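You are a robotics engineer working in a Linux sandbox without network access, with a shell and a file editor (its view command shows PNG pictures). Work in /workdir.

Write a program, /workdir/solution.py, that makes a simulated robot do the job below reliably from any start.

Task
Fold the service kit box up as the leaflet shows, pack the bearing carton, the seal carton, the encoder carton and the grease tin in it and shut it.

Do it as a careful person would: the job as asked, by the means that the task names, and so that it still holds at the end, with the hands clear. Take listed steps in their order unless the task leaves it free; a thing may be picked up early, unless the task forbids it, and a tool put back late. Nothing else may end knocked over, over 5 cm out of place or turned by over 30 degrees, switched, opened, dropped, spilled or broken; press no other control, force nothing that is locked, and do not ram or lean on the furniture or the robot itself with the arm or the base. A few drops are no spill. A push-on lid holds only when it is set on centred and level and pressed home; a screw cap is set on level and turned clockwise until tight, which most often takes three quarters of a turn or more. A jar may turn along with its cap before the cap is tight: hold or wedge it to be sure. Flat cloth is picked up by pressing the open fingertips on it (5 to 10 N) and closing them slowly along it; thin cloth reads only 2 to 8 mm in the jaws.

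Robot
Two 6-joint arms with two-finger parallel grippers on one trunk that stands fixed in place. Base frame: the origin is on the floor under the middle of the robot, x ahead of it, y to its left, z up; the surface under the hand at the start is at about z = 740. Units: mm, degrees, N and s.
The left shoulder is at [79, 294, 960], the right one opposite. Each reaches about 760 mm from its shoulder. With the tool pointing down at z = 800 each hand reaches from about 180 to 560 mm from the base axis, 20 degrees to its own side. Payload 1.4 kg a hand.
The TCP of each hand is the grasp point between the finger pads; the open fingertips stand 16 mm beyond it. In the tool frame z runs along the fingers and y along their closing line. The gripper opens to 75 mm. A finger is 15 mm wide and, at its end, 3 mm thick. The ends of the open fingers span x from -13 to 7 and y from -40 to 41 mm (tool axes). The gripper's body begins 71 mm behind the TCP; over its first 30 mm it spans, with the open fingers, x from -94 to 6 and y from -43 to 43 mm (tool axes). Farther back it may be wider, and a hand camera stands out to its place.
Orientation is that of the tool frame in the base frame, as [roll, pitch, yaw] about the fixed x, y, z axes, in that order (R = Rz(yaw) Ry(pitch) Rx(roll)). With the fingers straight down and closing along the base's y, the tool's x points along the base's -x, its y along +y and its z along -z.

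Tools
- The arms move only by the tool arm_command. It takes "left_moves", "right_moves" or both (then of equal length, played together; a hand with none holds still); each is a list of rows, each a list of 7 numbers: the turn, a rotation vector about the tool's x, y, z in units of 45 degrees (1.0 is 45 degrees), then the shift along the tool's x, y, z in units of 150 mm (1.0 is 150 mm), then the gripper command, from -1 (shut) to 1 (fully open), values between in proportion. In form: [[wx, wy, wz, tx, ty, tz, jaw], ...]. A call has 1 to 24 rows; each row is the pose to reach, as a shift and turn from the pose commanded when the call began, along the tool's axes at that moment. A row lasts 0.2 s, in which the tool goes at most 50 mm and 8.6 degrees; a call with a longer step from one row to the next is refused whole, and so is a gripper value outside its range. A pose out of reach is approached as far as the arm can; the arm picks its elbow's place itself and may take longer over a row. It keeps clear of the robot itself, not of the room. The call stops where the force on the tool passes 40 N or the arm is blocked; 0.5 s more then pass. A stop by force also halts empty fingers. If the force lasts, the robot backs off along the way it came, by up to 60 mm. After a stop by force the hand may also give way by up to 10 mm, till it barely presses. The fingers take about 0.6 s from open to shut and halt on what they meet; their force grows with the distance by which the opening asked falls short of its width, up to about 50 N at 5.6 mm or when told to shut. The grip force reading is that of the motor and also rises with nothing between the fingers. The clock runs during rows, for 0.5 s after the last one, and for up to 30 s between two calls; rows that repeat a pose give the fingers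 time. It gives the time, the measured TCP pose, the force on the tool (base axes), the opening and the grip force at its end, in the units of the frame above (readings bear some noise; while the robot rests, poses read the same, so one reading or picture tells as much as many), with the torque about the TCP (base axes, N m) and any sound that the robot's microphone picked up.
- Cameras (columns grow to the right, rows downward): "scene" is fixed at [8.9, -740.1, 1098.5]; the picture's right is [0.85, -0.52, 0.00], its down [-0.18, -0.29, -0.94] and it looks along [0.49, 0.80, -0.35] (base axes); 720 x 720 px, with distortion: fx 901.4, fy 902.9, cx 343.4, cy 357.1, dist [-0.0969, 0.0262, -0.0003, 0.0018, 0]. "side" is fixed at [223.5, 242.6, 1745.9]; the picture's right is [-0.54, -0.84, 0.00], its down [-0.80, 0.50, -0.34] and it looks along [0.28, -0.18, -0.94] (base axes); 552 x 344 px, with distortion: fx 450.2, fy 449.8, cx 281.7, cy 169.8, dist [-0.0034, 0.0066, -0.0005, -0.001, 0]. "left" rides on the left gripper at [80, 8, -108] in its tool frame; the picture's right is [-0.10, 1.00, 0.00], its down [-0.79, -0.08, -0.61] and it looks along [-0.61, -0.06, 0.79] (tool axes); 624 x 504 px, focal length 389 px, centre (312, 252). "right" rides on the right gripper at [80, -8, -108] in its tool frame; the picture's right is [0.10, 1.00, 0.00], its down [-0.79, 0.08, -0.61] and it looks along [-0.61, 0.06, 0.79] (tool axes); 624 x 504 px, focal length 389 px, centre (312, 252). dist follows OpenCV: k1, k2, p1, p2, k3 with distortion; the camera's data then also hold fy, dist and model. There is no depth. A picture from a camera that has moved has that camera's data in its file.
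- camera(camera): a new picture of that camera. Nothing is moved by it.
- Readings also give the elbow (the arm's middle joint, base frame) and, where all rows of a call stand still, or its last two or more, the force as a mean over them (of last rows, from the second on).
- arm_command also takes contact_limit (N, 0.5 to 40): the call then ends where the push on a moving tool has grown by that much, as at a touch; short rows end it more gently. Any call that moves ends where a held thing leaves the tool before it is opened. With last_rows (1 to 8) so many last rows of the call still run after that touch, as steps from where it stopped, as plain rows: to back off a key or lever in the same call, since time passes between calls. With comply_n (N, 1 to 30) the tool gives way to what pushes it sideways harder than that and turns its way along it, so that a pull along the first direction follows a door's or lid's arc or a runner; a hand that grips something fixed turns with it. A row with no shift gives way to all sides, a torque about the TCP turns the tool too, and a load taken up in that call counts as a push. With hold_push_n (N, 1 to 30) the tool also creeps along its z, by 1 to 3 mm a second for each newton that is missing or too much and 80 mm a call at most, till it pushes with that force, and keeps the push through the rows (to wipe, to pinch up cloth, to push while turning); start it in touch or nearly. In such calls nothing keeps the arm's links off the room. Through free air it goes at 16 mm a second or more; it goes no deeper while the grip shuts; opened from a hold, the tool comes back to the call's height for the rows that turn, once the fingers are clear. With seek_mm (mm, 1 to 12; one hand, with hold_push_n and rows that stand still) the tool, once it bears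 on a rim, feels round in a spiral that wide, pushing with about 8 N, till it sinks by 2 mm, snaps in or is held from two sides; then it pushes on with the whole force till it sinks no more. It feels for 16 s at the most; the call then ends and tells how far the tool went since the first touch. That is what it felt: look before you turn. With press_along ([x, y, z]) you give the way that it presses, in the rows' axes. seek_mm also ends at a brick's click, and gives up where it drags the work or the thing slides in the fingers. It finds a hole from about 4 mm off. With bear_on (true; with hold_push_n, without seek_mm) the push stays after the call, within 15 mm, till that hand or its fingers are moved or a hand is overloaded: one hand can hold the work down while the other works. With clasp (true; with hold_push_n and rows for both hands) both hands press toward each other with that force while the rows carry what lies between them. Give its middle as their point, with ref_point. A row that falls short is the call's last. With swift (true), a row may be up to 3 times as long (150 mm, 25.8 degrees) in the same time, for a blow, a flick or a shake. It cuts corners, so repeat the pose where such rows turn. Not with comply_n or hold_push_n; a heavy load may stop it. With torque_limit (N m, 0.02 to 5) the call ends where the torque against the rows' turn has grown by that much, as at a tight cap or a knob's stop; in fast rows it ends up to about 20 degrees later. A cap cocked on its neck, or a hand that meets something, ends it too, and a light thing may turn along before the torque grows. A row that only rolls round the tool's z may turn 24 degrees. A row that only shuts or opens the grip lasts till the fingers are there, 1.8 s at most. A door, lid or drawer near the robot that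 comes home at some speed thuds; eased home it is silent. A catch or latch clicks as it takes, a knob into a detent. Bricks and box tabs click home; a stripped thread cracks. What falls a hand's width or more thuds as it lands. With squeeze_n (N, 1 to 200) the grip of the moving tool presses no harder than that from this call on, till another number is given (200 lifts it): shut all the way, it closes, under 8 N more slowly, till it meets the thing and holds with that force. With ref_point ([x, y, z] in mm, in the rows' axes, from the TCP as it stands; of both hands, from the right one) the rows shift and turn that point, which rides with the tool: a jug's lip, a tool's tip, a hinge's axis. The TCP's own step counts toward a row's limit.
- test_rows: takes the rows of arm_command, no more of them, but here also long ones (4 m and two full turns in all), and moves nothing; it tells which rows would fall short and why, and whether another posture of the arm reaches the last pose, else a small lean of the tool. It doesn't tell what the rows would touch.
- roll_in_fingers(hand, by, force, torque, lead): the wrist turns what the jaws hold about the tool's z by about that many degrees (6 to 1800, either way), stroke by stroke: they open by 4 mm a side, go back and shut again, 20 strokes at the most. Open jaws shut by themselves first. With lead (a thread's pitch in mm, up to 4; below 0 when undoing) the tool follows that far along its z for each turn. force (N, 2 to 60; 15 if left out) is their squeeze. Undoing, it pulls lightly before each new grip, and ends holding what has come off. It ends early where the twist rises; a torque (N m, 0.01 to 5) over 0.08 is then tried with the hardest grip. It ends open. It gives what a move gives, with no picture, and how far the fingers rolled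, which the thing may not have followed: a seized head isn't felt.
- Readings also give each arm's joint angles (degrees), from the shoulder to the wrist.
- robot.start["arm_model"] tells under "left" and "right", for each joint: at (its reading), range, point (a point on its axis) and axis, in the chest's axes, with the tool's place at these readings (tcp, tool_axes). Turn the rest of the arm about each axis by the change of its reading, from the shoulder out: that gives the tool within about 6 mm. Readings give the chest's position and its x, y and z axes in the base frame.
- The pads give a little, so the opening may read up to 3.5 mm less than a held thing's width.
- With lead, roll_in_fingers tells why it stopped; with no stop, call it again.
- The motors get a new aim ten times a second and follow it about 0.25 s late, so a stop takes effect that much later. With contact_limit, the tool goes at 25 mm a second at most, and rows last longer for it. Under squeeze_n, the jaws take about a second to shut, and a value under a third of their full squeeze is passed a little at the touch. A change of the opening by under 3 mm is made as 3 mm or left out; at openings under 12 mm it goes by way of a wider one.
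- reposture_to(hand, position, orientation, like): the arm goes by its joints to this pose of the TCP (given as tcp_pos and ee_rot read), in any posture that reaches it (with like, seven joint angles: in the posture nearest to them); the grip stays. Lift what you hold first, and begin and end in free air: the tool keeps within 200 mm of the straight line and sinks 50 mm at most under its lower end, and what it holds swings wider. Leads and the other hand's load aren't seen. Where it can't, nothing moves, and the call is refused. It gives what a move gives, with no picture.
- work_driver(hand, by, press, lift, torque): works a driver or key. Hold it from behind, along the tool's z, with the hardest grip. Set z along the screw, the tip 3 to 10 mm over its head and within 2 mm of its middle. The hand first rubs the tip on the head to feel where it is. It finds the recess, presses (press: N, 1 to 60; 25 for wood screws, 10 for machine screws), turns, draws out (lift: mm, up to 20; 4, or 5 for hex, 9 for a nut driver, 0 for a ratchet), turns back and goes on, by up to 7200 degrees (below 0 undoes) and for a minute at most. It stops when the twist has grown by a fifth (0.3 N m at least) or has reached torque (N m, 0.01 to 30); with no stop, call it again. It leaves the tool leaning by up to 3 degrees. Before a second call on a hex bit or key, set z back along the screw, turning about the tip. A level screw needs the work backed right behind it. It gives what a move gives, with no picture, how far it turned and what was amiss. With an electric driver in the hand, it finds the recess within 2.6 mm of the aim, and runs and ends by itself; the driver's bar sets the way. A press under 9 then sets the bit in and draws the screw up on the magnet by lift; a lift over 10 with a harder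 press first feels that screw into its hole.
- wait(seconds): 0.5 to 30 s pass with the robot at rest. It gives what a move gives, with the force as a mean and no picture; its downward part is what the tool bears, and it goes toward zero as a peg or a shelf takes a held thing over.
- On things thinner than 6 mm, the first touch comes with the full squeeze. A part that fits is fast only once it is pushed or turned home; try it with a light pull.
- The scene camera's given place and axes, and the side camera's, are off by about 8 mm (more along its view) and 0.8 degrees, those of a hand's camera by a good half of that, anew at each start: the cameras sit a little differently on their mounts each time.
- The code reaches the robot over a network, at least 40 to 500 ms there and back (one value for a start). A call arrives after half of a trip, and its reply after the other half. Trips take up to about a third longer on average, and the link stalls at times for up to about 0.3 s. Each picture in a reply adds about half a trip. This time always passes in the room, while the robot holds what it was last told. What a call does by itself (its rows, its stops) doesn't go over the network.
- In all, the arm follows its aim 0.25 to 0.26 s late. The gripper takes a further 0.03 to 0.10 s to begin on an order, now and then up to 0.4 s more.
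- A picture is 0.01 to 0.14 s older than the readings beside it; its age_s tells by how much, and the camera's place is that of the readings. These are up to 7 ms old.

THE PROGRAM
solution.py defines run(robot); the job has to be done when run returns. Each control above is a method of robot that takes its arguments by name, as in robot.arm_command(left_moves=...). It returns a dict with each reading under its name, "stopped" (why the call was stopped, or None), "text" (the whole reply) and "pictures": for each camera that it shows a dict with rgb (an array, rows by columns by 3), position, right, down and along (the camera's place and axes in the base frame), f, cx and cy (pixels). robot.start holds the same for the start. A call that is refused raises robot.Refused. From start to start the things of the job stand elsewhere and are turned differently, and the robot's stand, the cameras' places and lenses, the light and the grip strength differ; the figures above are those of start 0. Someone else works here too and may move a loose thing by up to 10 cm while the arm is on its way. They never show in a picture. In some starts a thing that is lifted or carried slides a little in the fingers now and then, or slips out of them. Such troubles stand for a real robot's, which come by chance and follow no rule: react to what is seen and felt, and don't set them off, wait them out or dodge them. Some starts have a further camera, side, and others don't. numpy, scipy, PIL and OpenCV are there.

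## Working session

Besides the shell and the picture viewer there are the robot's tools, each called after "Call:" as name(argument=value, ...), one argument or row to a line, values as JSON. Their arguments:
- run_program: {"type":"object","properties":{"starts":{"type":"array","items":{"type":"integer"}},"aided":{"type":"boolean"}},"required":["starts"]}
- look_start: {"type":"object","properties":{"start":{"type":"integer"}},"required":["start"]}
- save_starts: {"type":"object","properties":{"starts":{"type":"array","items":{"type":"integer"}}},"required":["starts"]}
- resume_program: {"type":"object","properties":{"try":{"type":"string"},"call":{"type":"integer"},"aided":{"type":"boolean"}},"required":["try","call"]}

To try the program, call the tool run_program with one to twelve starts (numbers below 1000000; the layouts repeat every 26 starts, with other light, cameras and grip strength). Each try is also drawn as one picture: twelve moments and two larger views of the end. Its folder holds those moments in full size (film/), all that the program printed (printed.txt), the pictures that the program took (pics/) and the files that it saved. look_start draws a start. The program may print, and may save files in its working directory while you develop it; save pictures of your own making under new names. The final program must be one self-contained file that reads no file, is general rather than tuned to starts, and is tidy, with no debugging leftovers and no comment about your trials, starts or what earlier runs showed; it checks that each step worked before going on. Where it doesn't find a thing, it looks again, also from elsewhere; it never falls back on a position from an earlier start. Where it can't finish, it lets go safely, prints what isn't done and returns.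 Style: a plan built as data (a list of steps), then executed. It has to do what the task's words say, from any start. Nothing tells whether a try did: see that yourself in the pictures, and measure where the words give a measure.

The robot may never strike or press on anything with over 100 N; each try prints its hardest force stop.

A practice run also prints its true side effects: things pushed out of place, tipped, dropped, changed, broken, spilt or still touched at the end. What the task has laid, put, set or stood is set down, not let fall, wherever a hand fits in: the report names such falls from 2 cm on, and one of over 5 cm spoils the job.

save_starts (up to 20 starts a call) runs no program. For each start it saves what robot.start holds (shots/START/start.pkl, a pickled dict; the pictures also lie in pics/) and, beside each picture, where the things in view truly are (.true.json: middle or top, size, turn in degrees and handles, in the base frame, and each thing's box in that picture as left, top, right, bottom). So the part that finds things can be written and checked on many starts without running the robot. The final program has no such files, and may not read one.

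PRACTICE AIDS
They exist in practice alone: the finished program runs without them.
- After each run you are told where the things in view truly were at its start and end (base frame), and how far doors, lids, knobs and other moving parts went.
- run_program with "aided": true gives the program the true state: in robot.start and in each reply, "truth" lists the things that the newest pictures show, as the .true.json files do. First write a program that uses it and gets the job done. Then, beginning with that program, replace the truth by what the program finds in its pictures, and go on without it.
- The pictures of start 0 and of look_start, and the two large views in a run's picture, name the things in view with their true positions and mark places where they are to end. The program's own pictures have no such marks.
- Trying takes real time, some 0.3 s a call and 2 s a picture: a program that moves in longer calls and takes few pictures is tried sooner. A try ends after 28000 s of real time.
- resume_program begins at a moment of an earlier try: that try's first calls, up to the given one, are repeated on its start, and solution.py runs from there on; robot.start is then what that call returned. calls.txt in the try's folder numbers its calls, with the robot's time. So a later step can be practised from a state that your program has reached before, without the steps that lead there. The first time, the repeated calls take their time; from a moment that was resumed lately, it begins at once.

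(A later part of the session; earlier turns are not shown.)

```bash
cd /workdir/dev; cat p3_box.py p7_job.py
```

```text
# ---------------------------------------------------------- the box's shape
# Box frame: origin in the middle of the floor, u across, v toward the lid.

TABLE, CARD = 740.0, 3.0
HALF_U, HALF_V, WALL = 91.5, 81.6, 53.0
EAR_V, ROLL_V, LID_V, FLAP_V, WING_U = 78.2, 141.5, 134.6, 287.4, 87.0


@dataclass
class Panel:
    parent: str
    pivot: np.ndarray
    axis: np.ndarray
    outline: np.ndarray


def make_panels():
    def panel(parent, pivot, axis, outline):
        points = np.array([(*p, 0) for p in outline], float)
        if np.cross(points, np.roll(points, -1, 0))[:, 2].sum() < 0:
            points = points[::-1]
        return Panel(parent, vec(*pivot, 0), np.asarray(axis, float), points)

    def both_halves(half):
        return half + [(-u, v) for u, v in reversed(half)]

    panels = {
        "floor": panel("", (0, 0), EX, both_halves([(HALF_U, -HALF_V), (HALF_U, HALF_V)])),
        "front": panel("floor", (0, -HALF_V), -EX, both_halves([(HALF_U, -HALF_V), (HALF_U, -LID_V)])),
        "top": panel("front", (0, -LID_V), -EX, both_halves([(89, -LID_V), (89, -ROLL_V)])),
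        "inner": panel("top", (0, -ROLL_V), -EX, both_halves(
            [(89, -ROLL_V), (86.5, -192.2), (68, -192.2), (66, -195), (36, -195), (34, -192.2)])),
        "back": panel("floor", (0, HALF_V), EX, both_halves([(HALF_U, HALF_V), (HALF_U, LID_V)])),
        "lid": panel("back", (0, LID_V), EX, both_halves([(WING_U, LID_V), (WING_U, FLAP_V)])),
        "flap": panel("lid", (0, FLAP_V), EX, both_halves([(82, FLAP_V), (70, 331.8)])),
    }
    ear = [(94, EAR_V), (142.6, EAR_V), (142.6, 118.7), (132.6, 139), (94, 139)]
    wing = [(WING_U, 140.5), (102.5, 148), (119, 167.2), (130.8, 192), (130.8, 264.5), (WING_U, 282)]
    for s, mark in ((1, "+"), (-1, "-")):
        side = [(HALF_U, -EAR_V), (HALF_U + WALL, -EAR_V), (HALF_U + WALL, EAR_V), (HALF_U, EAR_V)]
        panels["side" + mark] = panel("floor", (s * HALF_U, 0), -s * EY, [(s * u, v) for u, v in side])
        panels["wing" + mark] = panel("lid", (s * WING_U, 0), -s * EY, [(s * u, v) for u, v in wing])
        for t, end in ((-1, "front"), (1, "back")):
            panels[f"{end} ear{mark}"] = panel("side" + mark, (0, t * EAR_V), t * EX, [(s * u, t * v) for u, v in ear])
    return panels


PANELS = make_panels()


def edge_samples(spacing=5.0):
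    """Points along the panels' edges: panel index, place, direction."""
    rows = []
    for k, p in enumerate(PANELS.values()):
        for a, b in zip(p.outline, np.roll(p.outline, -1, 0)):
            count = int(np.linalg.norm(b - a) / spacing)
            rows += [(k, a + (b - a) * (i + 0.5) / count, unit(b - a)) for i in range(count)]
    return [np.array(column) for column in zip(*rows)]


EDGE_PANEL, EDGE_PLACE, EDGE_ALONG = edge_samples()


@dataclass
class Box:
    """Where the box lies and how far each crease is folded."""
    centre: np.ndarray
    yaw: float
    angles: dict = field(default_factory=lambda: dict.fromkeys(PANELS, 0.0))

    @property
    def axes(self):
        return rot(EZ, self.yaw)

    def at(self, u, v, height=0.0):
        """A place given from the floor's upper face."""
        return vec(*self.centre, TABLE + CARD) + self.axes @ vec(u, v, height)

    def folded(self, angles):
        return replace(self, angles={**self.angles, **angles})

    def toward(self, other, share):
        return replace(self, centre=self.centre + (other.centre - self.centre) * share, yaw=self.yaw + (other.yaw - self.yaw) * share)

    def distance(self, other):
        """About how far its ends have to go."""
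        return np.linalg.norm(other.centre - self.centre) + 3 * abs(wrap(other.yaw - self.yaw))

    def holds(self, point):
        return bool((np.abs((point - self.at(0, 0)) @ self.axes)[:2] < (HALF_U - 12, HALF_V - 12)).all())

    def outline(self):
        """Points along the edges of all panels."""
        return np.concatenate([EDGE_PLACE[EDGE_PANEL == k][::3] @ r.T + t for k, (r, t) in enumerate(list(self.frames().values())[1:])])

    def frames(self):
        out = {"": (self.axes, vec(*self.centre, TABLE + CARD / 2))}
        for name, p in PANELS.items():
            (r, t), own = out[p.parent], rot(p.axis, self.angles[name])
            out[name] = r @ own, t + r @ (p.pivot - own @ p.pivot)
        return out

    def on(self, name, u, v, height=0.0):
        """Where a point of the flat blank has gone with its panel."""
        r, t = self.frames()[name]
        return r @ vec(u, v, height) + t

    def slabs(self):
        """Both faces of each panel, as corner lists."""
        frames = self.frames()
        return {n: np.array([(p.outline + k * CARD / 2 * EZ) @ frames[n][0].T + frames[n][1] for k in (1, -1)])
                for n, p in PANELS.items()}


# ----------------------------------------------------------------- the job

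LEVEL = vec(1, 1, 0)


class Job:
    """The robot, what it believes about the room, and the moves that all steps share."""

    def __init__(self, robot):
        self.body = Body(robot)
        self.arms = self.body.arms
        self.belief = Belief(self.body)
        self.things, self.held, self.edge = {}, {}, 0.0

    @property
    def box(self):
        return self.belief.box

    def blocks(self, without=(), box=None):
        things = [block for name, block in self.things.items() if name not in without]
        return panel_blocks(box or self.box, without) + things

    def plan(self, ways, box, without=()):
        ways = rank(self.body, ways, self.blocks(without, box), self.edge)
        if not ways:
            raise Trouble("it is out of reach")
        return ways

    def go(self, hand, end, jaw):
        """The jaws close before the way, or open after it."""
        arm, held = self.arms[hand], self.held.get(hand)
        blocks, narrow = [replace(b, half=b.half + 22 * bool(held)) for b in self.blocks([held])], min(jaw, arm.jaw)
        way = route(self.body, hand, end, arm.width if held else narrow, blocks)
        if way is None:
            return False
        stops = [(inverse(hand, *arm.commanded), narrow)] * int(narrow < arm.jaw) + [(q, narrow) for q in way]
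        if not self.body.play({hand: stops + [(end, jaw)] * int(narrow < jaw)}, carrying=bool(held)):
            raise Trouble(f"the {hand} arm was stopped on its way")
        arm.settle()
        return True

    def rest(self, hand):
        arm = self.arms[hand]
        if np.abs(inverse(hand, *arm.commanded) - REST[hand]).max() > 1:
            if not self.go(hand, REST[hand], arm.jaw if self.held.get(hand) else OPEN):
                raise Trouble(f"the {hand} arm has no clear way back")

    def travel(self, hand, goal):
        """Through free air to a goal."""
        end = self.arms[hand].joints_for(goal)
        if not self.go(hand, end, goal.jaw):
            self.rest(hand)
            if not self.go(hand, end, goal.jaw):
                raise Trouble(f"the {hand} arm has no clear way there")
        self.arms[hand].goal = goal

    def make_room(self, way):
        """Take the other arm back if it stands near where this one is to work."""
        idle = self.arms[other(way.hand)]
        if ball_gaps(way.balls, balls(idle.name, idle.q, idle.jaw)).min() < 70:
            self.rest(idle.name)

    def approach(self, way):
        """Go to where a way begins, and see whether the box still lies as it did."""
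        before = self.box
        self.travel(way.hand, way.goals[0])
        self.look(way.hand)
        if before.distance(self.box) > 25:
            raise Trouble("the box is not where it was")

    def move(self, hand, *goals, **options):
        self.follow({hand: goals}, **options)

    def follow(self, paths, **options):
        if not self.body.follow(paths, **options):
            raise Trouble(self.body.reply["stopped"] or "a pose was out of reach")

    def miss(self, hand, goal):
        return goal.point - self.arms[hand].at(goal.offset)

    def aim(self, hand, goal, within=1.2):
        """Go to a goal and take out what the joints' friction leaves. Returns that correction."""
        arm, told = self.arms[hand], goal
        self.move(hand, goal, step=20)
        for _ in range(2):
            miss = self.miss(hand, goal)
            if np.linalg.norm(miss) < within:
                break
            told = told.shifted(0.8 * miss, axes=turned_by(0.6 * turn_of(goal.axes @ arm.pose()[1].T)) @ told.axes)
            self.move(hand, told)
        return told.point - goal.point

    def track(self, goals, shifts, gain=0.6, **options):
        """Go to one goal a hand. `shifts` gathers what the hands named in it fall short by."""
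        self.follow({h: [g.shifted(shifts.get(h, 0))] for h, g in goals.items()}, **options)
        for h in shifts.keys() & goals.keys():
            shift = shifts[h] + gain * self.miss(h, goals[h])
            shifts[h] = shift * 25 / max(np.linalg.norm(shift), 25)

    def let_go(self):
        """Set down what is held, ease off, open and take both hands back."""
        for hand, arm in self.arms.items():
            arm.commanded = (arm.read_tcp, arm.read_axes)
            arm.settle()
            if self.held.pop(hand, None) and arm.width > 20:
                self.body.move(hand, arm.goal.shifted((TABLE - arm.at()[2]) * EZ), step=10, contact_limit=12)
            eased = replace(arm.goal, jaw=min(arm.width + 24, OPEN))
            self.body.move(hand, eased, eased, eased.shifted(np.clip(TABLE + 150 - arm.at()[2], 0, 90) * EZ))
        self.look("scene")
        for hand in HANDS + HANDS:
            self.go(hand, REST[hand], OPEN)


@dataclass
class Step:
    """A line of the plan. It offers ways for a working hand and for a helping one, does its work by the
    best of them, and is done when its panel stays folded by `least` degrees. It aims at `angle`."""
    name: str
    angle: float = 0.0
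    least: float = 0.0

    def __str__(self):
        return f"{type(self).__name__.lower()} {self.name}"

    def done(self, job):
        return job.box.angles[self.name] > self.least

    def outcome(self, box):
        return box.folded({self.name: max(self.angle, box.angles[self.name])})

    def touched(self):
        return family(self.name)

    def helpers(self, job, box):
        return []

    def mismatch(self, worker, helper):
        return 0.0

    def choose(self, job, box):
        workers, helpers = job.plan(self.workers(job, box), box, self.touched()), self.helpers(job, box)
        if not helpers:
            return workers[:1]
        return best_pair(workers[:30], self.rank_helpers(job, helpers, box), self.mismatch)

    def rank_helpers(self, job, ways, box):
        return job.plan(ways, box)


def family(name):
    """A panel and all that hang on it."""
    return [n for k, n in enumerate(PANELS) if CARRIED_BY[k, list(PANELS).index(name)]]


class Crease:
    """A place on a crease, and the hand's stance over it: jaws across the crease."""

    def __init__(self, box, name, along, camera=1, lean=0.0):
        panel = PANELS[name]
        r, t = box.frames()[panel.parent]
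        self.name, self.stance, self.camera, self.lean = name, (along, camera, lean), camera, lean
        self.point = r @ (panel.pivot + along * np.abs(panel.axis)) + t
        self.axis, self.up = r @ panel.axis, r[:, 2]
        self.out = np.cross(self.up, self.axis)
        self.upright = np.column_stack([camera * self.axis, -camera * self.out, -self.up]) @ rot(EY, -lean)

    def on(self, box):
        return Crease(box, self.name, *self.stance)

    def ray(self, angle):
        return self.out * cosd(angle) + self.up * sind(angle)

    def axes(self, roll):
        """The hand's body rolls toward the inside of the fold."""
        return rot(self.axis, roll) @ self.upright

    def inner_tip(self, width):
        return tip_point(self.lean, self.camera * width / 2)

    def outer_tip(self, width):
        return tip_point(self.lean, -self.camera * width / 2)


def stances(box, name, places, leans=(-25, -10, 0, 15, 30, 42)):
    for along, camera, lean in product(places, (1, -1), leans):
        crease = Crease(box, name, along, camera, lean)
        for hand in HANDS:
            yield hand, crease, 0.4 * abs(lean - 10) / 30


def crease_moment(name, angle):
    """N mm that it takes to fold a crease this far."""
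    length = np.ptp(PANELS[name].outline @ PANELS[name].axis)
    stiffness = 0.025 if name == "top" else 0.04 if PANELS[name].axis[0] else 0.092
    return length * min(stiffness * min(angle, 0.38 * angle + 10.5), 2.0)


SPRING_BACK = 0.65  # the share of a fold beyond its elastic part that stays


def overfold(rest):
    """How far a crease has to go for it to spring back to `rest`."""
    return rest / SPRING_BACK + 17


# ----------------------------------------------------------- holding the box

def tip_point(lean, across=0.0):
    """The corner of the fingertips that touches first."""
    return vec(np.interp(lean, (-5, 5), (-5, 6)), across, TIP)


def pin_ways(box, spots, push=np.zeros(3)):
    """Ways to press the open fingertips on card that lies flat. A spot is u, v and the force."""
    ways = []
    for facing, lean in product(range(0, 360, 24), (-20, 0, 18, 32, 43)):
        axes = tool_axes(box.yaw + facing, lean)
        for (u, v, weight), hand in product(spots, HANDS):
            down = Goal(box.at(u, v), axes, OPEN, tip_point(lean), -weight * EZ)
            ways.append(Way(hand, [down.slack().shifted(75 * EZ), bracing(down, push), down], abs(lean - 10) / 100, (u, v)))
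    return ways


def pin(job, way):
    job.approach(way)
    down = replace(way.goals[-1], point=job.box.at(*way.detail))
    job.move(way.hand, down.slack().shifted(8 * EZ), down.slack(), down, step=20)
    miss = job.miss(way.hand, down)
    if abs(miss[2]) > 12:
        raise Trouble("the holding hand did not land on the card")
    return down.shifted(-miss * LEVEL)


def unpin(job, hand, down):
    job.move(hand, down.slack(), down.slack().shifted(75 * EZ), step=40)


def bracing(down, force):
    """The holding hand's goal while the other one pushes on the box with `force`."""
    return replace(down, force=down.force - 0.7 * force * LEVEL)


def braced(job, hand, path, shift, down, **options):
    """One hand works while the other one holds against it. Returns how far the first falls short."""
    job.follow({hand: [g.shifted(shift) for g in path], other(hand): [bracing(down, g.force) for g in path]}, **options)
    return job.miss(hand, path[-1])


UPRIGHT = 12.0


def wall_grip(crease, box, jaw, beyond=0.0):
    """Fingers on both faces of a standing wall. They hold it up to `beyond` degrees nearer to upright."""
    crease, angle = crease.on(box), min(box.angles[crease.name] + beyond, 90)
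    return Goal(crease.point + 24 * crease.ray(angle), crease.axes(angle - 90), jaw)


def drawn_back(goal, by):
    return goal.shifted(-by * goal.axes[:, 2], jaw=36)


def hold_ways(box, places):
    ways = []
    for name in places:
        for hand, crease, cost in stances(box, name, places[name]):
            grip = wall_grip(crease, box, 36, UPRIGHT)
            ways.append(Way(hand, [grip.shifted(60 * EZ), grip], cost, crease))
    return ways


def hold(job, way):
    """Take the box by a wall. Returns the hand's goal."""
    job.approach(way)
    grip = wall_grip(way.detail, job.box, 36, UPRIGHT)
    grip = grip.shifted(job.aim(way.hand, grip.shifted(40 * EZ)))
    job.move(way.hand, grip, step=20)
    job.move(way.hand, replace(grip, jaw=0), hold=3, squeeze_n=35)
    return replace(grip, jaw=0)


def release(job, hand, grip):
    free = grip.slack(jaw=36)
    job.move(hand, grip.slack(), free, free, free.shifted(60 * EZ))
```

```bash
cd /workdir/dev; cat p7a_slide.py p7b_fold.py
```

```text
# --------------------------------------------------------- sliding the box

def carried(goal, box, there):
    """A goal that has moved with the box."""
    turn = rot(EZ, there.yaw - box.yaw)
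    return replace(goal, point=there.at(0, 0) + turn @ (goal.point - box.at(0, 0)), axes=turn @ goal.axes)


HANDLES = {"side+": (-35, 0, 35), "side-": (-35, 0, 35), "wing+": (225,), "wing-": (225,), "flap": (0,)}


def slide(job, goal):
    """Take the box by a panel that stands up, and slide it to a place or a part of the way."""
    box = job.box
    walls = {n: places for n, places in HANDLES.items() if box.angles[n] > 55 and ("side" in n or box.angles["back"] < 5)}
    grips = job.plan(hold_ways(box, walls), box, walls) if walls else []
    for share in (1, 0.6, 0.3):
        there = box.toward(goal, share)
        later = lambda w: [carried(g, box, b) for g in w.goals for b in (box.toward(there, 0.5), there)]
        ways = [replace(w, goals=w.goals + later(w), cost=w.cost + 2 * ("side" not in w.detail.name)) for w in grips]
        ways = rank(job.body, ways, list(job.things.values()), job.edge)
        if ways:
            break
    else:
        raise Trouble("the box cannot be slid")
    way, hand = ways[0], ways[0].hand
    job.note("slide", hand, way.detail.name, way.detail.stance, "%.1f" % way.cost)
    job.rest(other(hand))
    hold(job, way)
    end = wall_grip(way.detail, there, 0, UPRIGHT).shifted(-job.miss(hand, wall_grip(way.detail, job.box, 0, UPRIGHT)))
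    job.move(hand, end, step=15, turn=3)
    release(job, hand, end.shifted(job.aim(hand, end, 2.5)))
    job.belief.expect_place(there, 10)
    job.look(hand)


def crowding(job, box, there):
    """How unwelcome a place for the box is, for the table's edge and what stands in the way."""
    def overlaps(b):
        points = b.outline()
        gaps = [t.gaps(points * LEVEL + (TABLE + 2) * EZ).min() for t in job.things.values() if not box.holds(t.centre)]
        return np.array(gaps)

    fixed = np.array([name not in CELLS for name, t in job.things.items() if not box.holds(t.centre)])
    least = np.min([overlaps(box.toward(there, share)) for share in (0.25, 0.5, 0.75, 1)], 0)
    struck = least < np.minimum(overlaps(box) - 1, np.where(fixed, 25, 8))
    points = there.outline()
    overhang = min(there.centre[0] - 65, points[:, 0].mean() - 70) < job.edge or points[:, 0].min() < 175
    return (struck * np.where(fixed, PROHIBITIVE, 1.5)).sum() + PROHIBITIVE * overhang


GOOD_ENOUGH = 4.5


def effort(job, step, box):
    """The chosen ways for a step, and their cost."""
    try:
        ways = step.choose(job, box)
    except Trouble:
        return 2 * PROHIBITIVE, None
    return sum(w.cost for w in ways), ways


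def rough_effort(job, step, box, places):
    """A quick estimate of a step's cost with the box at each of the places."""
    workers, helpers = step.workers(job, box), step.helpers(job, box)
    costs = [strain_elsewhere(job.arms[h], workers, box, places) for h in HANDS]
    if helpers:
        costs = [c + strain_elsewhere(job.arms[other(h)], helpers, box, places) for c, h in zip(costs, HANDS)]
    return np.minimum(*costs)


def better_place(job, steps, present):
    """A place for the box that suits the next step, and if it can be those after it."""
    box = job.box
    if all(box.angles[name] < 55 for name in HANDLES):
        return None
    places = np.array(list(product(range(330, 520, 25), range(-160, 161, 40), np.arange(-45, 46, 15) + 180 * round(box.yaw / 180))), float)
    boxes = [replace(box, centre=p[:2], yaw=p[2]) for p in places]
    extra = np.array([crowding(job, box, b) + box.distance(b) / 250 for b in boxes])
    keep = np.nonzero(extra < PROHIBITIVE)[0]
    rough, later = rough_effort(job, steps[0], box, places[keep]), steps[0].outcome(box)
    keep, rough = keep[rough < PROHIBITIVE], rough[rough < PROHIBITIVE]
    if not len(keep):
        return None
    for step in steps[1:4]:
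        extra[keep] += 0.3 * np.minimum(rough_effort(job, step, later, places[keep]), 2 * GOOD_ENOUGH)
        later = step.outcome(later)
    best, lowest, tried = None, np.inf, []
    for k in keep[np.argsort(rough + extra[keep])]:
        if len(tried) >= (8 if best else 25):
            break
        if all(boxes[k].distance(b) > 45 for b in tried):
            tried.append(boxes[k])
            cost = effort(job, steps[0], boxes[k])[0]
            if cost < min(present - 1, PROHIBITIVE) and cost + extra[k] < lowest:
                best, lowest = boxes[k], cost + extra[k]
    return best


def arrange(job, steps):
    """Ways for the first of the steps. The box is slid to a better place first if they are awkward."""
    cost, ways = effort(job, steps[0], job.box)
    for allowed in (GOOD_ENOUGH, 1.5 * GOOD_ENOUGH, 2 * GOOD_ENOUGH, PROHIBITIVE):
        there = better_place(job, steps, cost) if cost > allowed else None
        if there is None:
            break
        job.note("awkward", steps[0], "%.1f" % cost, "to", there.centre, there.yaw)
        slide(job, there)
        cost, ways = effort(job, steps[0], job.box)
    if ways is None:
        raise Trouble("it is out of reach")
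    job.note("==", steps[0], [(w.hand, getattr(w.detail, "stance", w.detail), round(float(w.cost), 1)) for w in ways])
    job.make_room(ways[-1])
    return ways


# ------------------------------------------------- the sides, wings and flap

STARTED = 30.0


def flap_of(name):
    """How far a panel's edge is from its crease, and the places along the crease where it can be worked."""
    return {"side": (WALL, (-55, -28, 0, 28, 55)), "wing": (43.8, (205, 228, 250)), "flap": (44.4, (-30, 0, 30))}[name[:4]]


def over_foot(crease, foot, height, roll=0.0):
    return Goal(foot + height * crease.up, crease.axes(roll), OPEN, crease.inner_tip(OPEN))


class Lift(Step):
    """One hand holds the blank down, the other takes a panel's edge up."""

    @staticmethod
    def path(crease, begin, end):
        """The outer finger's pad pushes on the edge, and its friction takes the edge along."""
        length = flap_of(crease.name)[0]

        def goal(angle, pushing):
            force = crease_moment(crease.name, angle) / length * crease.ray(angle + 90) * (angle > begin)
            if begin < 8:
                point, roll = crease.point + length * crease.ray(angle) - 1.5 * crease.ray(angle + 90), angle * 0.4 - 6
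                force = force - 12 * crease.ray(angle) + 2 * crease.up
            else:
                below = min(length * sind(begin) - 3, 14)
                point, roll = crease.point + length * crease.ray(angle) - below * crease.up, angle * 0.1 - 5
                force = force - (9 * crease.ray(angle) if angle > begin else 4 * crease.out)
            return Goal(point, crease.axes(roll), OPEN, crease.outer_tip(OPEN), force * pushing)

        return [goal(begin, 0).shifted(11 * crease.out)] + [goal(angle, 1) for angle in np.linspace(begin, end, 7)]

    def workers(self, job, box):
        ways = []
        for hand, crease, cost in stances(box, self.name, flap_of(self.name)[1]):
            path = self.path(crease, 0, 55)
            ways.append(Way(hand, [path[0].shifted(50 * EZ), *path[:2], path[-1], self.path(crease, 15, 80)[-1]], cost, crease))
        return ways

    def helpers(self, job, box):
        outward = np.sign(PANELS[self.name].pivot[0])
        spots = [(-outward * u, v, 21) for u in (15, 65) for v in (-55, -20, 20, 55)]
        return pin_ways(box, spots, -13 * outward * box.axes[:, 0])

    def mismatch(self, worker, helper):
        return ((helper.detail[1] - worker.detail.stance[0]) / 45) ** 2

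    def act(self, job, worker, helper):
        hand, down = worker.hand, pin(job, helper)
        job.approach(worker)
        for _ in range(5):
            if self.done(job):
                break
            begin, crease = job.box.angles[self.name], worker.detail.on(job.box)
            end, weight = (55, -4 * EZ) if begin < 8 else (80, 0 * EZ)
            beside, *path = self.path(crease, begin, end)
            shift = job.aim(hand, beside.shifted(6 * EZ)) * LEVEL
            job.move(hand, beside.shifted(shift, force=weight), path[0].shifted(shift, force=weight - 3 * crease.out), step=8)
            job.note("touch", hand, crease)
            pressed = replace(path[0], force=path[0].force * LEVEL + weight)
            for part, angle in (([pressed] + path[:4], (begin + end) / 2), (path[4:], end), (path[-1:], end)):
                onward = crease.ray(angle + 90)
                shift = shift + 0.8 * onward * np.clip(braced(job, hand, part, shift, down, step=25) @ onward, 0, 15)
                job.note("up", hand, crease)
            away = replace(worker.goals[0], point=beside.point + 45 * EZ + 10 * crease.out)
            job.follow({hand: [path[-1].slack(), away], helper.hand: [down]}, step=45)
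            job.look(hand, folds={self.name: (begin - 5, 90)})
        unpin(job, helper.hand, down)


class Pinch(Step):
    """The inner finger stands on the parent panel. The outer one is squeezed to the panel's
    edge and takes it up as the hand rolls."""

    @staticmethod
    def path(crease, inside, begin, weight=25.0):
        length, foot, path = flap_of(crease.name)[0], crease.point - inside * crease.out + CARD / 2 * crease.up, []
        below = min(length * sind(begin), 12)
        for angle in np.arange(begin, 90, 6):
            span = crease.point + length * crease.ray(angle) - CARD / 2 * crease.ray(angle + 90) - foot
            width = math.sqrt(span @ span - below ** 2)
            roll = math.degrees(math.atan2(span @ crease.up, span @ crease.out) - math.atan2(below, width))
            lift = crease_moment(crease.name, angle - 0.7 * begin) / length * crease.ray(angle + 90)
            if roll < (32 if begin < 8 else 40):
                path.append(Goal(foot, crease.axes(roll), 0, crease.inner_tip(width), -weight * crease.up, np.cross(span, lift) / 1000))
        return [replace(path[0], moment=np.cross(12 * crease.out, path[0].force) / 1000)] + path[1:]

    def workers(self, job, box):
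        (length, places), ways = flap_of(self.name), []
        for hand, crease, cost in stances(box, self.name, places):
            path = [replace(g, jaw=length + 20) for g in self.path(crease, OPEN - length - 7, 10)]
            ways.append(Way(hand, [over_foot(crease, path[0].point, h, -2.3) for h in (70, 0)] + path[:2] + path[-1:], cost, crease))
        return ways

    def act(self, job, way):
        hand, arm, length = way.hand, job.arms[way.hand], flap_of(self.name)[0]
        job.approach(way)
        for _ in range(5):
            if self.done(job):
                break
            begin, crease = max(job.box.angles[self.name], 0), way.detail.on(job.box)
            foot = self.path(crease, OPEN - length * cosd(begin) - 7, begin)[0].point
            shift = job.aim(hand, over_foot(crease, foot, 8 + length * sind(begin), -2.3)) * LEVEL
            stand = over_foot(crease, foot + shift, 0, -2.3)
            both = replace(stand, force=-13 * crease.up, moment=np.cross(30 * crease.out, -13 * crease.up) / 1000)
            job.move(hand, stand, both, step=12)
            job.move(hand, replace(both, jaw=0, offset=crease.inner_tip(OPEN - 6)), hold=2, squeeze_n=5)
            job.note("touch", hand, crease)
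            if arm.width > length * cosd(begin) + 10:
                path = self.path(crease, arm.width - length * cosd(begin), begin)
                shift = (arm.at(crease.inner_tip(arm.width)) - path[0].point) * LEVEL
                path = [g.shifted(shift) for g in path]
                job.move(hand, path[0])
                job.move(hand, *path, turn=8, step=45, squeeze_n=18)
                job.note("roll", hand, crease)
            foot = arm.at(crease.inner_tip(arm.width))
            job.move(hand, replace(over_foot(crease, foot, 0, 15), force=-5 * crease.up), *(over_foot(crease, foot, h) for h in (8, 70)))
            job.look(hand, folds={self.name: (begin - 5, 80)})


@dataclass
class Fold(Step):
    """The inner finger stands on the parent panel. The jaws close on a panel that has been started, first on its
    edge and then on its outer face, so that their opening sets its angle. It goes no farther than `limit`."""
    limit: float = 172.0

    @staticmethod
    def path(crease, inside, begin, end):
        length, foot, path = flap_of(crease.name)[0], crease.point - inside * crease.out + CARD / 2 * crease.up, []
        for angle in np.linspace(begin, end, 9):
            roll = np.interp(angle, (begin, max(begin + 35, 110), 150, 172), (0, 38, 38, 30))
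            line, face = crease.ray(roll), crease.ray(angle - 90)
            width = ((crease.point - foot) @ face + CARD / 2) / (line @ face) + 1.5 * sind(roll)
            if angle - roll < 90:
                width = (crease.point + length * crease.ray(angle) + CARD / 2 * face - foot) @ line
            width, (weight, pull) = min(width, OPEN), (20, 3) if angle < 115 else (16, 5)
            path.append(Goal(foot, crease.axes(roll), width - 1.5, crease.inner_tip(width), -weight * crease.up - pull * crease.out))
        return path

    def reach_in(self, angle):
        """How far inside the crease the inner finger can stand while the outer one clears the panel's edge."""
        return min(OPEN - 8 - flap_of(self.name)[0] * cosd(angle), 48)

    def workers(self, job, box):
        ways = []
        for hand, crease, cost in stances(box, self.name, flap_of(self.name)[1]):
            first, last = (self.path(crease, self.reach_in(begin), begin, min(self.limit, 150)) for begin in (35, 75))
            ways.append(Way(hand, [over_foot(crease, first[0].point, 70), first[0], first[-1], last[0], last[-1]], cost, crease))
        return ways

    def act(self, job, way):
        hand, arm, end = way.hand, job.arms[way.hand], min(overfold(self.angle), self.limit)
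        job.approach(way)
        for _ in range(4):
            begin, crease = job.box.angles[self.name], way.detail.on(job.box)
            if begin > self.angle - 4:
                break
            inside = self.reach_in(begin)
            until = end if inside > 42 else min(end, 135)
            foot = self.path(crease, inside, begin, until)[0].point
            shift = job.aim(hand, over_foot(crease, foot, flap_of(self.name)[0] * sind(begin) + 8)) * LEVEL
            stand = over_foot(crease, foot + shift, 0)
            job.move(hand, stand, replace(stand, force=-10 * crease.up), step=15, hold=1)
            landed = arm.at(stand.offset)
            path = self.path(crease, (crease.point - landed) @ crease.out, begin, until)
            path = [g.shifted(crease.axis * ((landed - g.point) @ crease.axis)) for g in path]
            job.note("stand", hand, crease)
            job.move(hand, path[0], *path, hold=3, squeeze_n=30)
            job.note("to %.0f w%.1f" % (until, path[-1].jaw), hand, crease)
            back = [replace(g, force=g.force * share) for g, share in zip(path[-2::-2], (0.9, 0.7, 0.5))]
            foot = path[0].point
            job.move(hand, *back, replace(over_foot(crease, foot, 0), force=-4 * crease.up),
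                     *(over_foot(crease, foot + 6 * crease.out, height) for height in (10, 75)))
            job.look(hand, folds={self.name: (begin - 5, 110)})
            if until == self.limit and self.done(job):
                break
            if until == end:
                end = min(end + 0.8 * (self.angle - job.box.angles[self.name]) / SPRING_BACK, self.limit)


# ----------------------------------------------------------------- the ears

class Twist(Step):
    """Pinch an ear and twist it in, while the other hand holds the box down."""

    def goal(self, box, grip, angle, jaw):
        """The fingers come down along the crease and lie on both faces of the ear."""
        camera, lean = grip
        crease = Crease(box, self.name, 119 * np.sign(PANELS[self.name].outline[0, 0]))
        down, ray = -np.sign(crease.axis[2]) * crease.axis, crease.ray(angle)
        axes = np.column_stack([camera * ray, camera * np.cross(down, ray), down]) @ rot(EY, -lean)
        return Goal(crease.point + 40 * ray, axes, jaw)

    def tilted(self, box, tilt):
        side = PANELS[self.name].parent
        return box.folded({side: box.angles[side] + tilt})

    def workers(self, job, box):
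        ways = []
        for ahead, tilt, camera, lean in product((0, 25), (0, 8, 16), (1, -1), (-30, -15, 0, 15, 30)):
            begin = box.angles[self.name] + ahead
            turns = (begin, 45 + ahead), (max(begin, 45), 3), (90, 26), (115, 3), (overfold(self.angle), 3)
            goals = [self.goal(self.tilted(box, tilt), (camera, lean), *turn) for turn in turns]
            goals = [goals[0].shifted(65 * EZ), *goals, goals[2].shifted(65 * EZ)]
            ways += [Way(hand, goals, ahead / 60 + tilt / 30 + abs(lean) / 60, ((camera, lean), tilt, ahead)) for hand in HANDS]
        return ways

    def helpers(self, job, box):
        return pin_ways(box, [(u, -np.sign(PANELS[self.name].pivot[1]) * v, 14) for u in (-45, 0, 45) for v in (30, 110, 160)])

    def mismatch(self, worker, helper):
        return np.linalg.norm(helper.goals[-1].point - worker.goals[3].point) / 300

    def act(self, job, worker, helper):
        hand, (grip, tilt, ahead), end = worker.hand, worker.detail, overfold(self.angle)
        down, side = pin(job, helper), PANELS[self.name].parent
        job.approach(worker)
        for _ in range(3):
            box = job.box
            if box.angles[self.name] > self.angle - 5:
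                break
            ahead *= box.angles[self.name] < 45
            begin = box.angles[self.name] + ahead
            at = lambda angle, jaw: self.goal(self.tilted(box, tilt), grip, angle, jaw)
            loose = lambda angle, jaw: replace(at(angle, jaw), point=self.goal(box, grip, angle, jaw).point)
            astride = loose(begin, 45 + ahead)
            shift = job.aim(hand, astride.shifted(34 * EZ))
            job.move(hand, astride.shifted(shift), step=15)
            job.move(hand, astride.shifted(shift, jaw=0), hold=3, squeeze_n=30)
            job.note("  pinched", job.arms[hand].width)
            job.move(hand, *[at(angle, 0) for angle in np.linspace(begin, end, int(end - begin) // 8 + 1)], turn=8.4, hold=12)
            job.note("  twisted", job.arms[hand].width, job.arms[hand].load.round(), job.spy.angles())
            eased = self.angle + 18
            job.move(hand, *[at(angle, 0) for angle in np.linspace(end, eased, 7)], turn=8.4)
            job.move(hand, at(eased, 26), at(eased, 26), loose(self.angle, 26), loose(self.angle, 26).shifted(65 * EZ))
            job.look(hand, folds={self.name: (-10, 115), side: (box.angles[side] - 6, 95)})
            end += min(0.8 * (self.angle - job.box.angles[self.name]) / SPRING_BACK, 8)
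        unpin(job, helper.hand, down)
```

```bash
cd /workdir/dev; cat p7d_lid.py p7e_pack.py p7f_main.py dbg.py x3.py mk.sh tr.sh
```

```text
# ------------------------------------------------------------------ the lid

class LidStep(Step):
    """The helping hand holds the box by a wall, at its front."""

    def touched(self):
        return family("back")

    def helpers(self, job, box):
        return hold_ways(box, {"front": (-40, 0, 40), "side+": (-48,), "side-": (-48,)})

    def rank_helpers(self, job, ways, box):
        return job.plan(ways, box, FRONT_PANELS)

    def act(self, job, worker, helper):
        grip = hold(job, helper)
        job.move(helper.hand, replace(grip, force=-12 * EZ))
        job.approach(worker)
        self.work(job, worker)
        release(job, helper.hand, grip)
        job.look(helper.hand, folds={"back": (0, 60)})


class Peel(LidStep):
    """Take the lid off the table by its flap."""

    @staticmethod
    def path(box, crease, end):
        shapes = [box.folded({"back": back, "lid": min(back / 2, 10), "flap": box.angles["flap"] - min(back / 4, 5)})
                  for back in np.linspace(box.angles["back"], end, 8)]
        return [wall_grip(crease, shape, 0) for shape in shapes]

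    def workers(self, job, box):
        ways = []
        for (hand, crease, cost), end in product(stances(box, "flap", (-25, 0, 25)), (55, 48, 42)):
            path = self.path(box, crease, end)
            goals = [drawn_back(path[0], 55), drawn_back(path[0], 0), path[-1], drawn_back(path[2], 55)]
            ways.append(Way(hand, goals, cost + (55 - end) / 8, (crease, end)))
        return ways

    def work(self, job, way):
        hand, path = way.hand, self.path(job.box, *way.detail)
        shift = job.aim(hand, drawn_back(path[0], 35))
        job.move(hand, path[0].shifted(shift, jaw=36), step=20)
        job.move(hand, path[0].shifted(shift), hold=3, squeeze_n=20)
        job.move(hand, *path)
        job.aim(hand, path[-1], 3)
        job.move(hand, *path[:1:-1], *(drawn_back(path[2], by) for by in (0, 0, 55)))


# The lid's way: the back wall's angle and the lid's, how far along the lid the leading fingertip is,
# the hand's roll, its opening and its push. At the end the other finger stands behind the back wall.
LID_WAY = np.array([(8, 0, 125, -70, 0, 0), (20, 2, 124, -70, 0, 0.5), (32, 6, 120, -70, 0, 1), (50, 9, 100, -66, 0, 1.5),
                    (75, 10, 78, -58, 0, 2), (91, 14, 62, -48, 0, 2.5), (90, 30, 60, -42, OPEN, 2.5), (90, 45, 60, -38, OPEN, 3),
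                    (90, 68, 60, -38, OPEN, 3.5), (90, 90, 60, -34, OPEN, 6)])
FLEX = 0.4  # mm that a fingertip yields to each newton without the readings showing it


def lid_slope(box):
    return box.angles["back"] + box.angles["lid"]


def lid_goal(box, crease, slope):
    """The leading fingertip on the lid's outer face, when the lid has turned this far in all."""
    back, lid, along, roll, jaw, push = (np.interp(slope, LID_WAY[:, :2].sum(1), column) for column in LID_WAY.T)
    crease, shape = crease.on(box), box.folded({"back": back, "lid": lid})
    off = np.interp(slope, (8, 22, 38, 140, 150), (17, 11, 4, 3.5, 1.5))
    point = shape.on("lid", crease.stance[0], LID_V + along, FLEX * push - off)
    return Goal(point, crease.axes(roll), jaw, vec(0, crease.camera * jaw / 2, TIP), push * crease.ray(slope + 90))


def push_ways(box, end):
    ways = []
    for hand, crease, _ in stances(box, "back", (-30, 0, 30), (-40, -25, -10, 10, 25, 40)):
        goals = [lid_goal(box, crease, slope) for slope in np.linspace(lid_slope(box), end, 5)]
        behind = goals[0].slack().shifted(85 * crease.out)
        ways.append(Way(hand, [behind] + goals, (abs(crease.lean) + abs(crease.stance[0])) / 60, crease))
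    return ways


def push_lid(job, way, begin, end, shifts):
    for slope in [s for s in (30, 50, 70, 88, 104, 120, 135, 144, 150, 155) if begin + 3 < s <= end]:
        job.track({way.hand: lid_goal(job.box, way.detail, slope)}, shifts, step=20)
        job.note("  slope %.0f" % slope, shifts[way.hand].round(), job.arms[way.hand].load.round(), job.spy.angles())


def get_under_lid(job, way):
    first = lid_goal(job.box, way.detail, lid_slope(job.box))
    job.move(way.hand, first.shifted(job.aim(way.hand, first.slack().shifted(85 * way.detail.out), 2) - 3 * EZ))


class Raise(LidStep):
    """Push the lid up till the back wall stands, which sets its crease."""

    def workers(self, job, box):
        return push_ways(box, 104)

    def rank_helpers(self, job, ways, box):
        return job.plan(ways, box.folded({"back": 90, "lid": 18}), FRONT_PANELS)

    def work(self, job, way):
        get_under_lid(job, way)
        push_lid(job, way, lid_slope(job.box), 104, {way.hand: np.zeros(3)})
        back = [lid_goal(job.box, way.detail, slope).slack() for slope in (85, 70, 55, 40)]
        job.move(way.hand, *back, back[-1].shifted(70 * way.detail.out))


class Shut(Step):
    """One hand pushes the lid over. The other one first keeps the box from sliding, then steers the flap in."""
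    LEAN, TUCK = 54.0, 155.0

    def done(self, job):
        return lid_slope(job.box) > 172 and job.box.angles["flap"] > 72

    def touched(self):
        return family("back")

    def from_front(self, box, v, height, push=0.0):
        """The open hand leans so far that its fingers' sloping edges stand upright."""
        return Goal(box.at(0, v, height), tool_axes(box.yaw - 90, self.LEAN), OPEN, vec(-1, 0, TIP), push * box.axes[:, 1])

    def on_flap(self, box, slope, flap, push):
        """The fingertips on the flap's outer face, near its edge."""
        shape = box.folded({"back": 90, "lid": slope - 90, "flap": flap})
        _, v, height = (shape.on("flap", 0, FLAP_V + 35, -CARD / 2) - box.at(0, 0)) @ box.axes
        return self.from_front(box, v, max(height, 60), push)

    def workers(self, job, box):
        return push_ways(box, self.TUCK)

    def helpers(self, job, box):
        goals = [self.from_front(box, v, height) for v, height in ((-118, 36), (-83, 36), (-64, 68))]
        return [Way(hand, goals) for hand in HANDS]

    def rank_helpers(self, job, ways, box):
        return job.plan(ways, box, family("back"))

    def act(self, job, worker, helper):
        front, rear, shifts = helper.hand, worker.hand, {worker.hand: np.zeros(3)}
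        job.approach(helper)
        ahead, stop = -job.box.axes[:, 1], self.from_front(job.box, -HALF_V - CARD / 2, 36)
        job.move(front, stop.shifted(job.aim(front, stop.shifted(10 * ahead)) - ahead), step=8)
        job.approach(worker)
        get_under_lid(job, worker)
        push_lid(job, worker, lid_slope(job.box), 135, shifts)
        job.ck()
        job.look(front)
        box = job.box
        beside = self.on_flap(box, self.TUCK, box.angles["flap"], 0).shifted(20 * ahead)
        job.move(front, job.arms[front].goal.shifted(30 * ahead), beside.shifted(15 * ahead))
        push_lid(job, worker, 135, self.TUCK, shifts)
        shifts[front] = job.aim(front, beside)
        for slope, flap, push in ((155, 76, 1), (155, 90, 2), (156, 104, 3), (160, 103, 3), (164, 101, 3), (168, 98, 3), (171, 96, 2)):
            on_lid, on_flap = lid_goal(box, worker.detail, slope), self.on_flap(box, slope, flap, push)
            job.track({front: on_flap, rear: replace(on_lid, force=on_lid.force + 0.5 * push * ahead)}, shifts, 0.5, step=10)
            job.note("  tuck", slope, flap, [shifts[h].round() for h in (front, rear)], job.spy.angles())
        free = on_flap.slack().shifted(shifts[front])
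        job.follow({front: [free, free.shifted(40 * ahead + 10 * EZ)], rear: [on_lid.shifted(shifts[rear])]}, step=12)
        home = lid_goal(box, worker.detail, 180).shifted(shifts[rear])
        job.move(rear, home, step=12, hold=3)
        job.move(rear, home.slack(), home.slack().shifted(70 * EZ - 30 * ahead))
        job.look(front)


# ------------------------------------------------------------------ packing

CELLS = {"encoder carton": (-39, 33), "grease tin": (40, 36), "seal carton": (40, -29), "bearing carton": (-40, -33)}
CARRY_LEANS = (-20, 0, 15, 30, 40, 48)


class Pack(Step):
    """Put a thing down in its corner of the box."""

    def done(self, job):
        return job.box.holds(job.things[self.name].centre)

    def outcome(self, box):
        return box

    def grasp(self, thing, turn, lean):
        """The jaws across the thing, their lowest corner just over what it stands on."""
        foot = thing.centre - (thing.half[2] - 4) * EZ
        return Goal(foot, tool_axes(heading(thing.axes[:, 0]) + turn, lean), OPEN, tip_point(lean))

    def pickers(self, job):
        thing, ways, round_ = job.things[self.name], [], "tin" in self.name
        for turn, lean, hand in product(range(0, 360, 15), CARRY_LEANS, HANDS):
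            width, askew = 2 * thing.half[int((turn + 45) % 180 < 90)], 0 if round_ else abs(wrap(4 * turn)) / 4
            if width < 55 and askew < 20:
                down = self.grasp(thing, turn, lean)
                ways.append(Way(hand, [down.shifted(85 * EZ), down], abs(lean - 5) / 60 + askew / 10, (turn, lean, width)))
        return ways

    def workers(self, job, box):
        ways = []
        for facing, lean, hand in product(range(0, 360, 90), CARRY_LEANS, HANDS):
            down = Goal(box.at(*CELLS[self.name], 4), tool_axes(box.yaw + facing, lean), 60, tip_point(lean))
            ways.append(Way(hand, [down.shifted(85 * EZ), down], 0.5 * ("encoder" in self.name and facing % 180 > 0), (facing, lean)))
        return ways

    def choose(self, job, box):
        picks, places = job.plan(self.pickers(job), job.box, [self.name]), job.plan(self.workers(job, box), box, CELLS)
        pairs = [(a, b) for a, b in product(picks, places) if a.hand == b.hand and a.detail[1] == b.detail[1]]
        if not pairs:
            raise Trouble("it cannot be both taken and set down")
        pick, place = min(pairs, key=lambda pair: pair[0].cost + pair[1].cost)
        return replace(pick, cost=0.0), place

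    def act(self, job, pick, place):
        hand, arm, (turn, lean, width), cell = pick.hand, job.arms[pick.hand], pick.detail, CELLS[self.name]
        job.travel(hand, pick.goals[0])
        job.look(hand)
        down = self.grasp(job.things[self.name], turn, lean)
        down = down.shifted(job.aim(hand, down.shifted(24 * EZ)))
        job.move(hand, down, step=15)
        job.move(hand, replace(down, jaw=0), hold=3, squeeze_n=25)
        job.note("  gripped", arm.width, width, arm.at(down.offset).round(), arm.load.round(1))
        job.held[hand] = self.name
        job.move(hand, down.shifted(85 * EZ, jaw=0), carrying=True)
        job.travel(hand, replace(place.goals[0], jaw=0))
        job.look(hand)
        down = replace(place.goals[1], point=job.box.at(*cell, 4), jaw=0)
        down = down.shifted(job.aim(hand, down.shifted(60 * EZ)))
        job.move(hand, down.shifted(10 * EZ), replace(down, force=-5 * EZ), step=15, carrying=True)
        job.note("  set", arm.width, (arm.at(down.offset) - job.box.at(*cell, 4)).round(), arm.load.round(1))
        job.held[hand] = None
        job.move(hand, replace(down, jaw=width + 12), hold=2)
        job.move(hand, down.shifted(85 * EZ, jaw=width + 12))
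        job.look(hand)
        job.note("  at", ((job.things[self.name].centre - job.box.at(0, 0)) @ job.box.axes).round())


# ----------------------------------------------------------------- the plan

ATTEMPTS = 3


def make_plan(job):
    """The steps in the leaflet's order, but that the lid's wings and flap are creased while it lies flat.
    If no side is in easy reach, one of these comes first: the blank is then slid by it."""
    near, far = "-+" if cosd(job.box.yaw) > 0 else "+-"
    sides = [[Lift("side" + mark, 35, STARTED), Fold("side" + mark, 79, 68, limit=142)] for mark in (near, far)]
    rims = [[Pinch(name, 35, STARTED), Fold(name, angle, least)]
            for name, angle, least in (("wing" + far, 92, 85), ("wing" + near, 92, 85), ("flap", 66, 56))]
    ease = {steps[0].name: sum(effort(job, step, job.box)[0] for step in steps) for steps in sides + rims}
    easiest = lambda steps: ease[steps[0].name]
    sides.sort(key=easiest)
    plan = list(min(rims, key=easiest)) if easiest(sides[0]) > 2 * GOOD_ENOUGH else []
    plan += sides[0] + sides[1]
    plan += [Twist(f"{end} ear{mark}", 91, 82) for end in ("front", "back") for mark in (near, far)]
    plan += [Curl("top", 32, 22), Hoist("front", 28, 18), Crimp("inner", 50, 35), Roll("inner", 100, 90)]
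    plan += sum(rims, []) + [Peel("back", 15, 9), Raise("back", 35, 27)]
    return plan + [Pack(name) for name in CELLS] + [Shut("lid", 90)]


def carry_out(job, plan):
    """Do the steps in their order. Returns those that are left undone."""
    for k, step in enumerate(plan):
        for _ in range(ATTEMPTS):
            if step.done(job):
                break
            try:
                step.act(job, *arrange(job, plan[k:]))
            except Trouble as trouble:
                print(f"{step}: {trouble}")
                job.note("TROUBLE", step, trouble)
                job.let_go()
        if not step.done(job):
            return plan[k:]
        job.ck()
    return []


# ---- development aids
import pickle, os, glob
class Spy:
    """Wraps the robot: counts calls, keeps the truth, logs."""
    def __init__(s, robot):
        s.r=robot; s.start=robot.start; s.Refused=robot.Refused; s.n=0; s.T={}; s.log=[]; s.take(robot.start); s.f=open('trace.txt','w')
    def take(s, r):
        new={t['name'].replace('service kit box','').strip():t for t in r.get('truth') or []}
        s.T.update(new)
        if '' in s.T:
            b=s.T['']; R=rot(EZ,b['yaw']); loc=lambda p:(np.array(p)-b['centre'])@R
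            for child,parent,k,sg,h in (('lid','back wall',1,1,81.6),('wall top','front wall',1,-1,81.6)):
                if child in new and parent not in new:
                    p=loc(new[child]['pivot']); s.T[parent]={'now':math.degrees(math.atan2(p[2],sg*p[k]-h))}
    def __getattr__(s, name):
        def call(**kw):
            r=getattr(s.r,name)(**kw); s.n+=1; s.take(r)
            s.log.append((s.n,name,{k:v for k,v in r.items() if k!='pictures'},{c:{k:v for k,v in p.items() if k!='rgb'} for c,p in (r.get('pictures') or {}).items()}))
            for x in r['text'].split('\n'):
                if 'reach' in x or 'heard' in x or 'leant' in x or x.startswith('stopped'): s.say('   !',x[:150])
            return r
        return call
    def say(s,*a):
        print(s.n,*a,file=s.f); s.f.flush()
    def ang(s,*names): return '/'.join('%.0f'%s.T[x]['now'] if x in s.T else '?' for x in names)
    def box(s):
        t=s.T['']; return vec(t['centre'][0],t['centre'][1],743),t['yaw']
    def angles(s):
        t=s.T['']; return ' '.join(f"{''.join(w[0] for w in k.split())}={v['now']:.0f}" for k,v in s.T.items() if 'now' in v and abs(v['now'])>1.5)+f" box {t['centre']} {t['yaw']} {t['tilt']}"
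    def dump(s): pickle.dump(s.log,open('log.pkl','wb'))
def checkpoint(spy,b,extra=None):
    pickle.dump(({h:a.__dict__ for h,a in b.arms.items()} and {h:{k:(v.__dict__ if isinstance(v,Goal) else v) for k,v in a.__dict__.items()} for h,a in b.arms.items()},spy.T,extra),open(f'ck_{spy.n}.pkl','wb')); spy.say('CHECKPOINT',spy.n)
def restore(spy,b,run,n):
    A,T,extra=pickle.load(open(glob.glob(f'/workdir/runs/{run}_*')[0]+f'/ck_{n}.pkl','rb')); spy.T=T; spy.n=n
    for h,d in A.items():
        b.arms[h].__dict__.update(d); b.arms[h].goal=Goal(**d['goal'])
    return extra


TRUE={'side-':'left side','side+':'right side','front ear-':'left front ear','front ear+':'right front ear','back ear-':'left back ear','back ear+':'right back ear','front':'front wall','top':'wall top','inner':'inner wall','back':'back wall','lid':'lid','wing-':'left lid wing','wing+':'right lid wing','flap':'lid flap'}
import time
def defl(a): return '%.0fmm %.0f°'%(np.linalg.norm(a.commanded[0]-a.read_tcp),np.linalg.norm(turn_of(a.commanded[1].T@a.read_axes)))
class Aided(Job):
    def __init__(s,spy):
        if not {'left','right'}<=set(spy.start.get('pictures') or {}): spy.start=pickle.load(open('/workdir/shots/17/start.pkl','rb'))
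        super().__init__(spy); s.spy=spy; s.t0=time.time()
        x,cov=pickle.load(open('/workdir/tmp/belief_17.pkl','rb'))
        for h,a in s.arms.items(): a.error=x[BLOCK[h]][:12].copy(); a.settle()
        s.sync(); s.edge=215
    def sync(s):
        T=s.spy.T
        if '' not in T: return
        t=T['']; s.belief.x[54:57]=[t['centre'][0]-.3,t['centre'][1]+.2,s.belief.x[56]+wrap(2*(t['yaw']-s.belief.x[56]))/2]
        for n in TRUE: s.belief.x[FOLD[n]]=T.get(TRUE[n],{'now':0})['now']
        for n,t in T.items():
            if 'carton' in n or 'tin' in n: s.things[n]=Block(vec(*t['centre']),rot(EZ,t['yaw']),vec(*t['size'])/2)
    def look(s,*cams,folds=None):
        for c in [c for c in cams if isinstance(c,str)]:
            p=s.body.picture(c); pickle.dump((c,p,dict(s.spy.T),{h:(a.q,a.width) for h,a in s.arms.items()}),open(f'snap_{s.spy.n}.pkl','wb'))
        s.sync(); s.spy.say('look',s.spy.angles(),'t=%.0f/%.0f'%(s.body.reply['time'],time.time()-s.t0))
    def note(s,tag,*a):
        if len(a)==2 and isinstance(a[1],Crease):
            h,c=a; m=s.arms[h]; o=s.arms[other(h)]; R=m.pose()[1]; f=lambda off:'(%.0f,%.0f)'%((m.at(off)-c.point)@c.out,(m.at(off)-c.point)@c.up)
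            s.spy.say('  ',tag,'out',f(c.outer_tip(m.width)),'in',f(c.inner_tip(m.width)),'ph%.0f'%math.degrees(math.atan2(R[:,2]@c.out,-R[:,2]@c.up)),'w%.0f S%.0f'%(m.width,m.grip),m.load.round().astype(int).tolist(),defl(m),'|',o.load.round().astype(int).tolist(),s.spy.angles().split(' box')[0],s.spy.T['']['centre'],s.spy.T['']['yaw'])
        else: s.spy.say(tag,*a)
    def ck(s): checkpoint(s.spy,s.body)
    def back(s,run,n): restore(s.spy,s.body,run,n); s.sync()
def from_step(job,name,count=99):
    global ATTEMPTS, effort
    ATTEMPTS=1; keep=effort; effort=lambda *a:(0,None); plan=make_plan(job); effort=keep
    job.spy.say('LEFT',[str(s) for s in carry_out(job,plan[[str(s) for s in plan].index(name):][:count])])
cd /workdir; (cat dev/p1_math.py dev/p1b_shape.py dev/p2_robot.py dev/p3_box.py dev/p4_see.py dev/p5_belief.py dev/p6_plan.py dev/p7*.py dev/dbg.py dev/x3.py; echo; echo "def work(job):"; sed 's/^/    /'; cat <<G
def run(robot):
    spy=Spy(robot); job=Aided(spy)
    try: work(job)
    except Trouble as e: spy.say('TROUBLE',e); job.look('scene')
    finally: spy.dump()
G
) > solution.py
cd /workdir; date +%T; cat $(ls -d runs/* | tail -1)/trace.txt | sed -E "s/ (${1:-xx})=[-0-9]+//g; s/\.0//g" | cut -c1-200
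```

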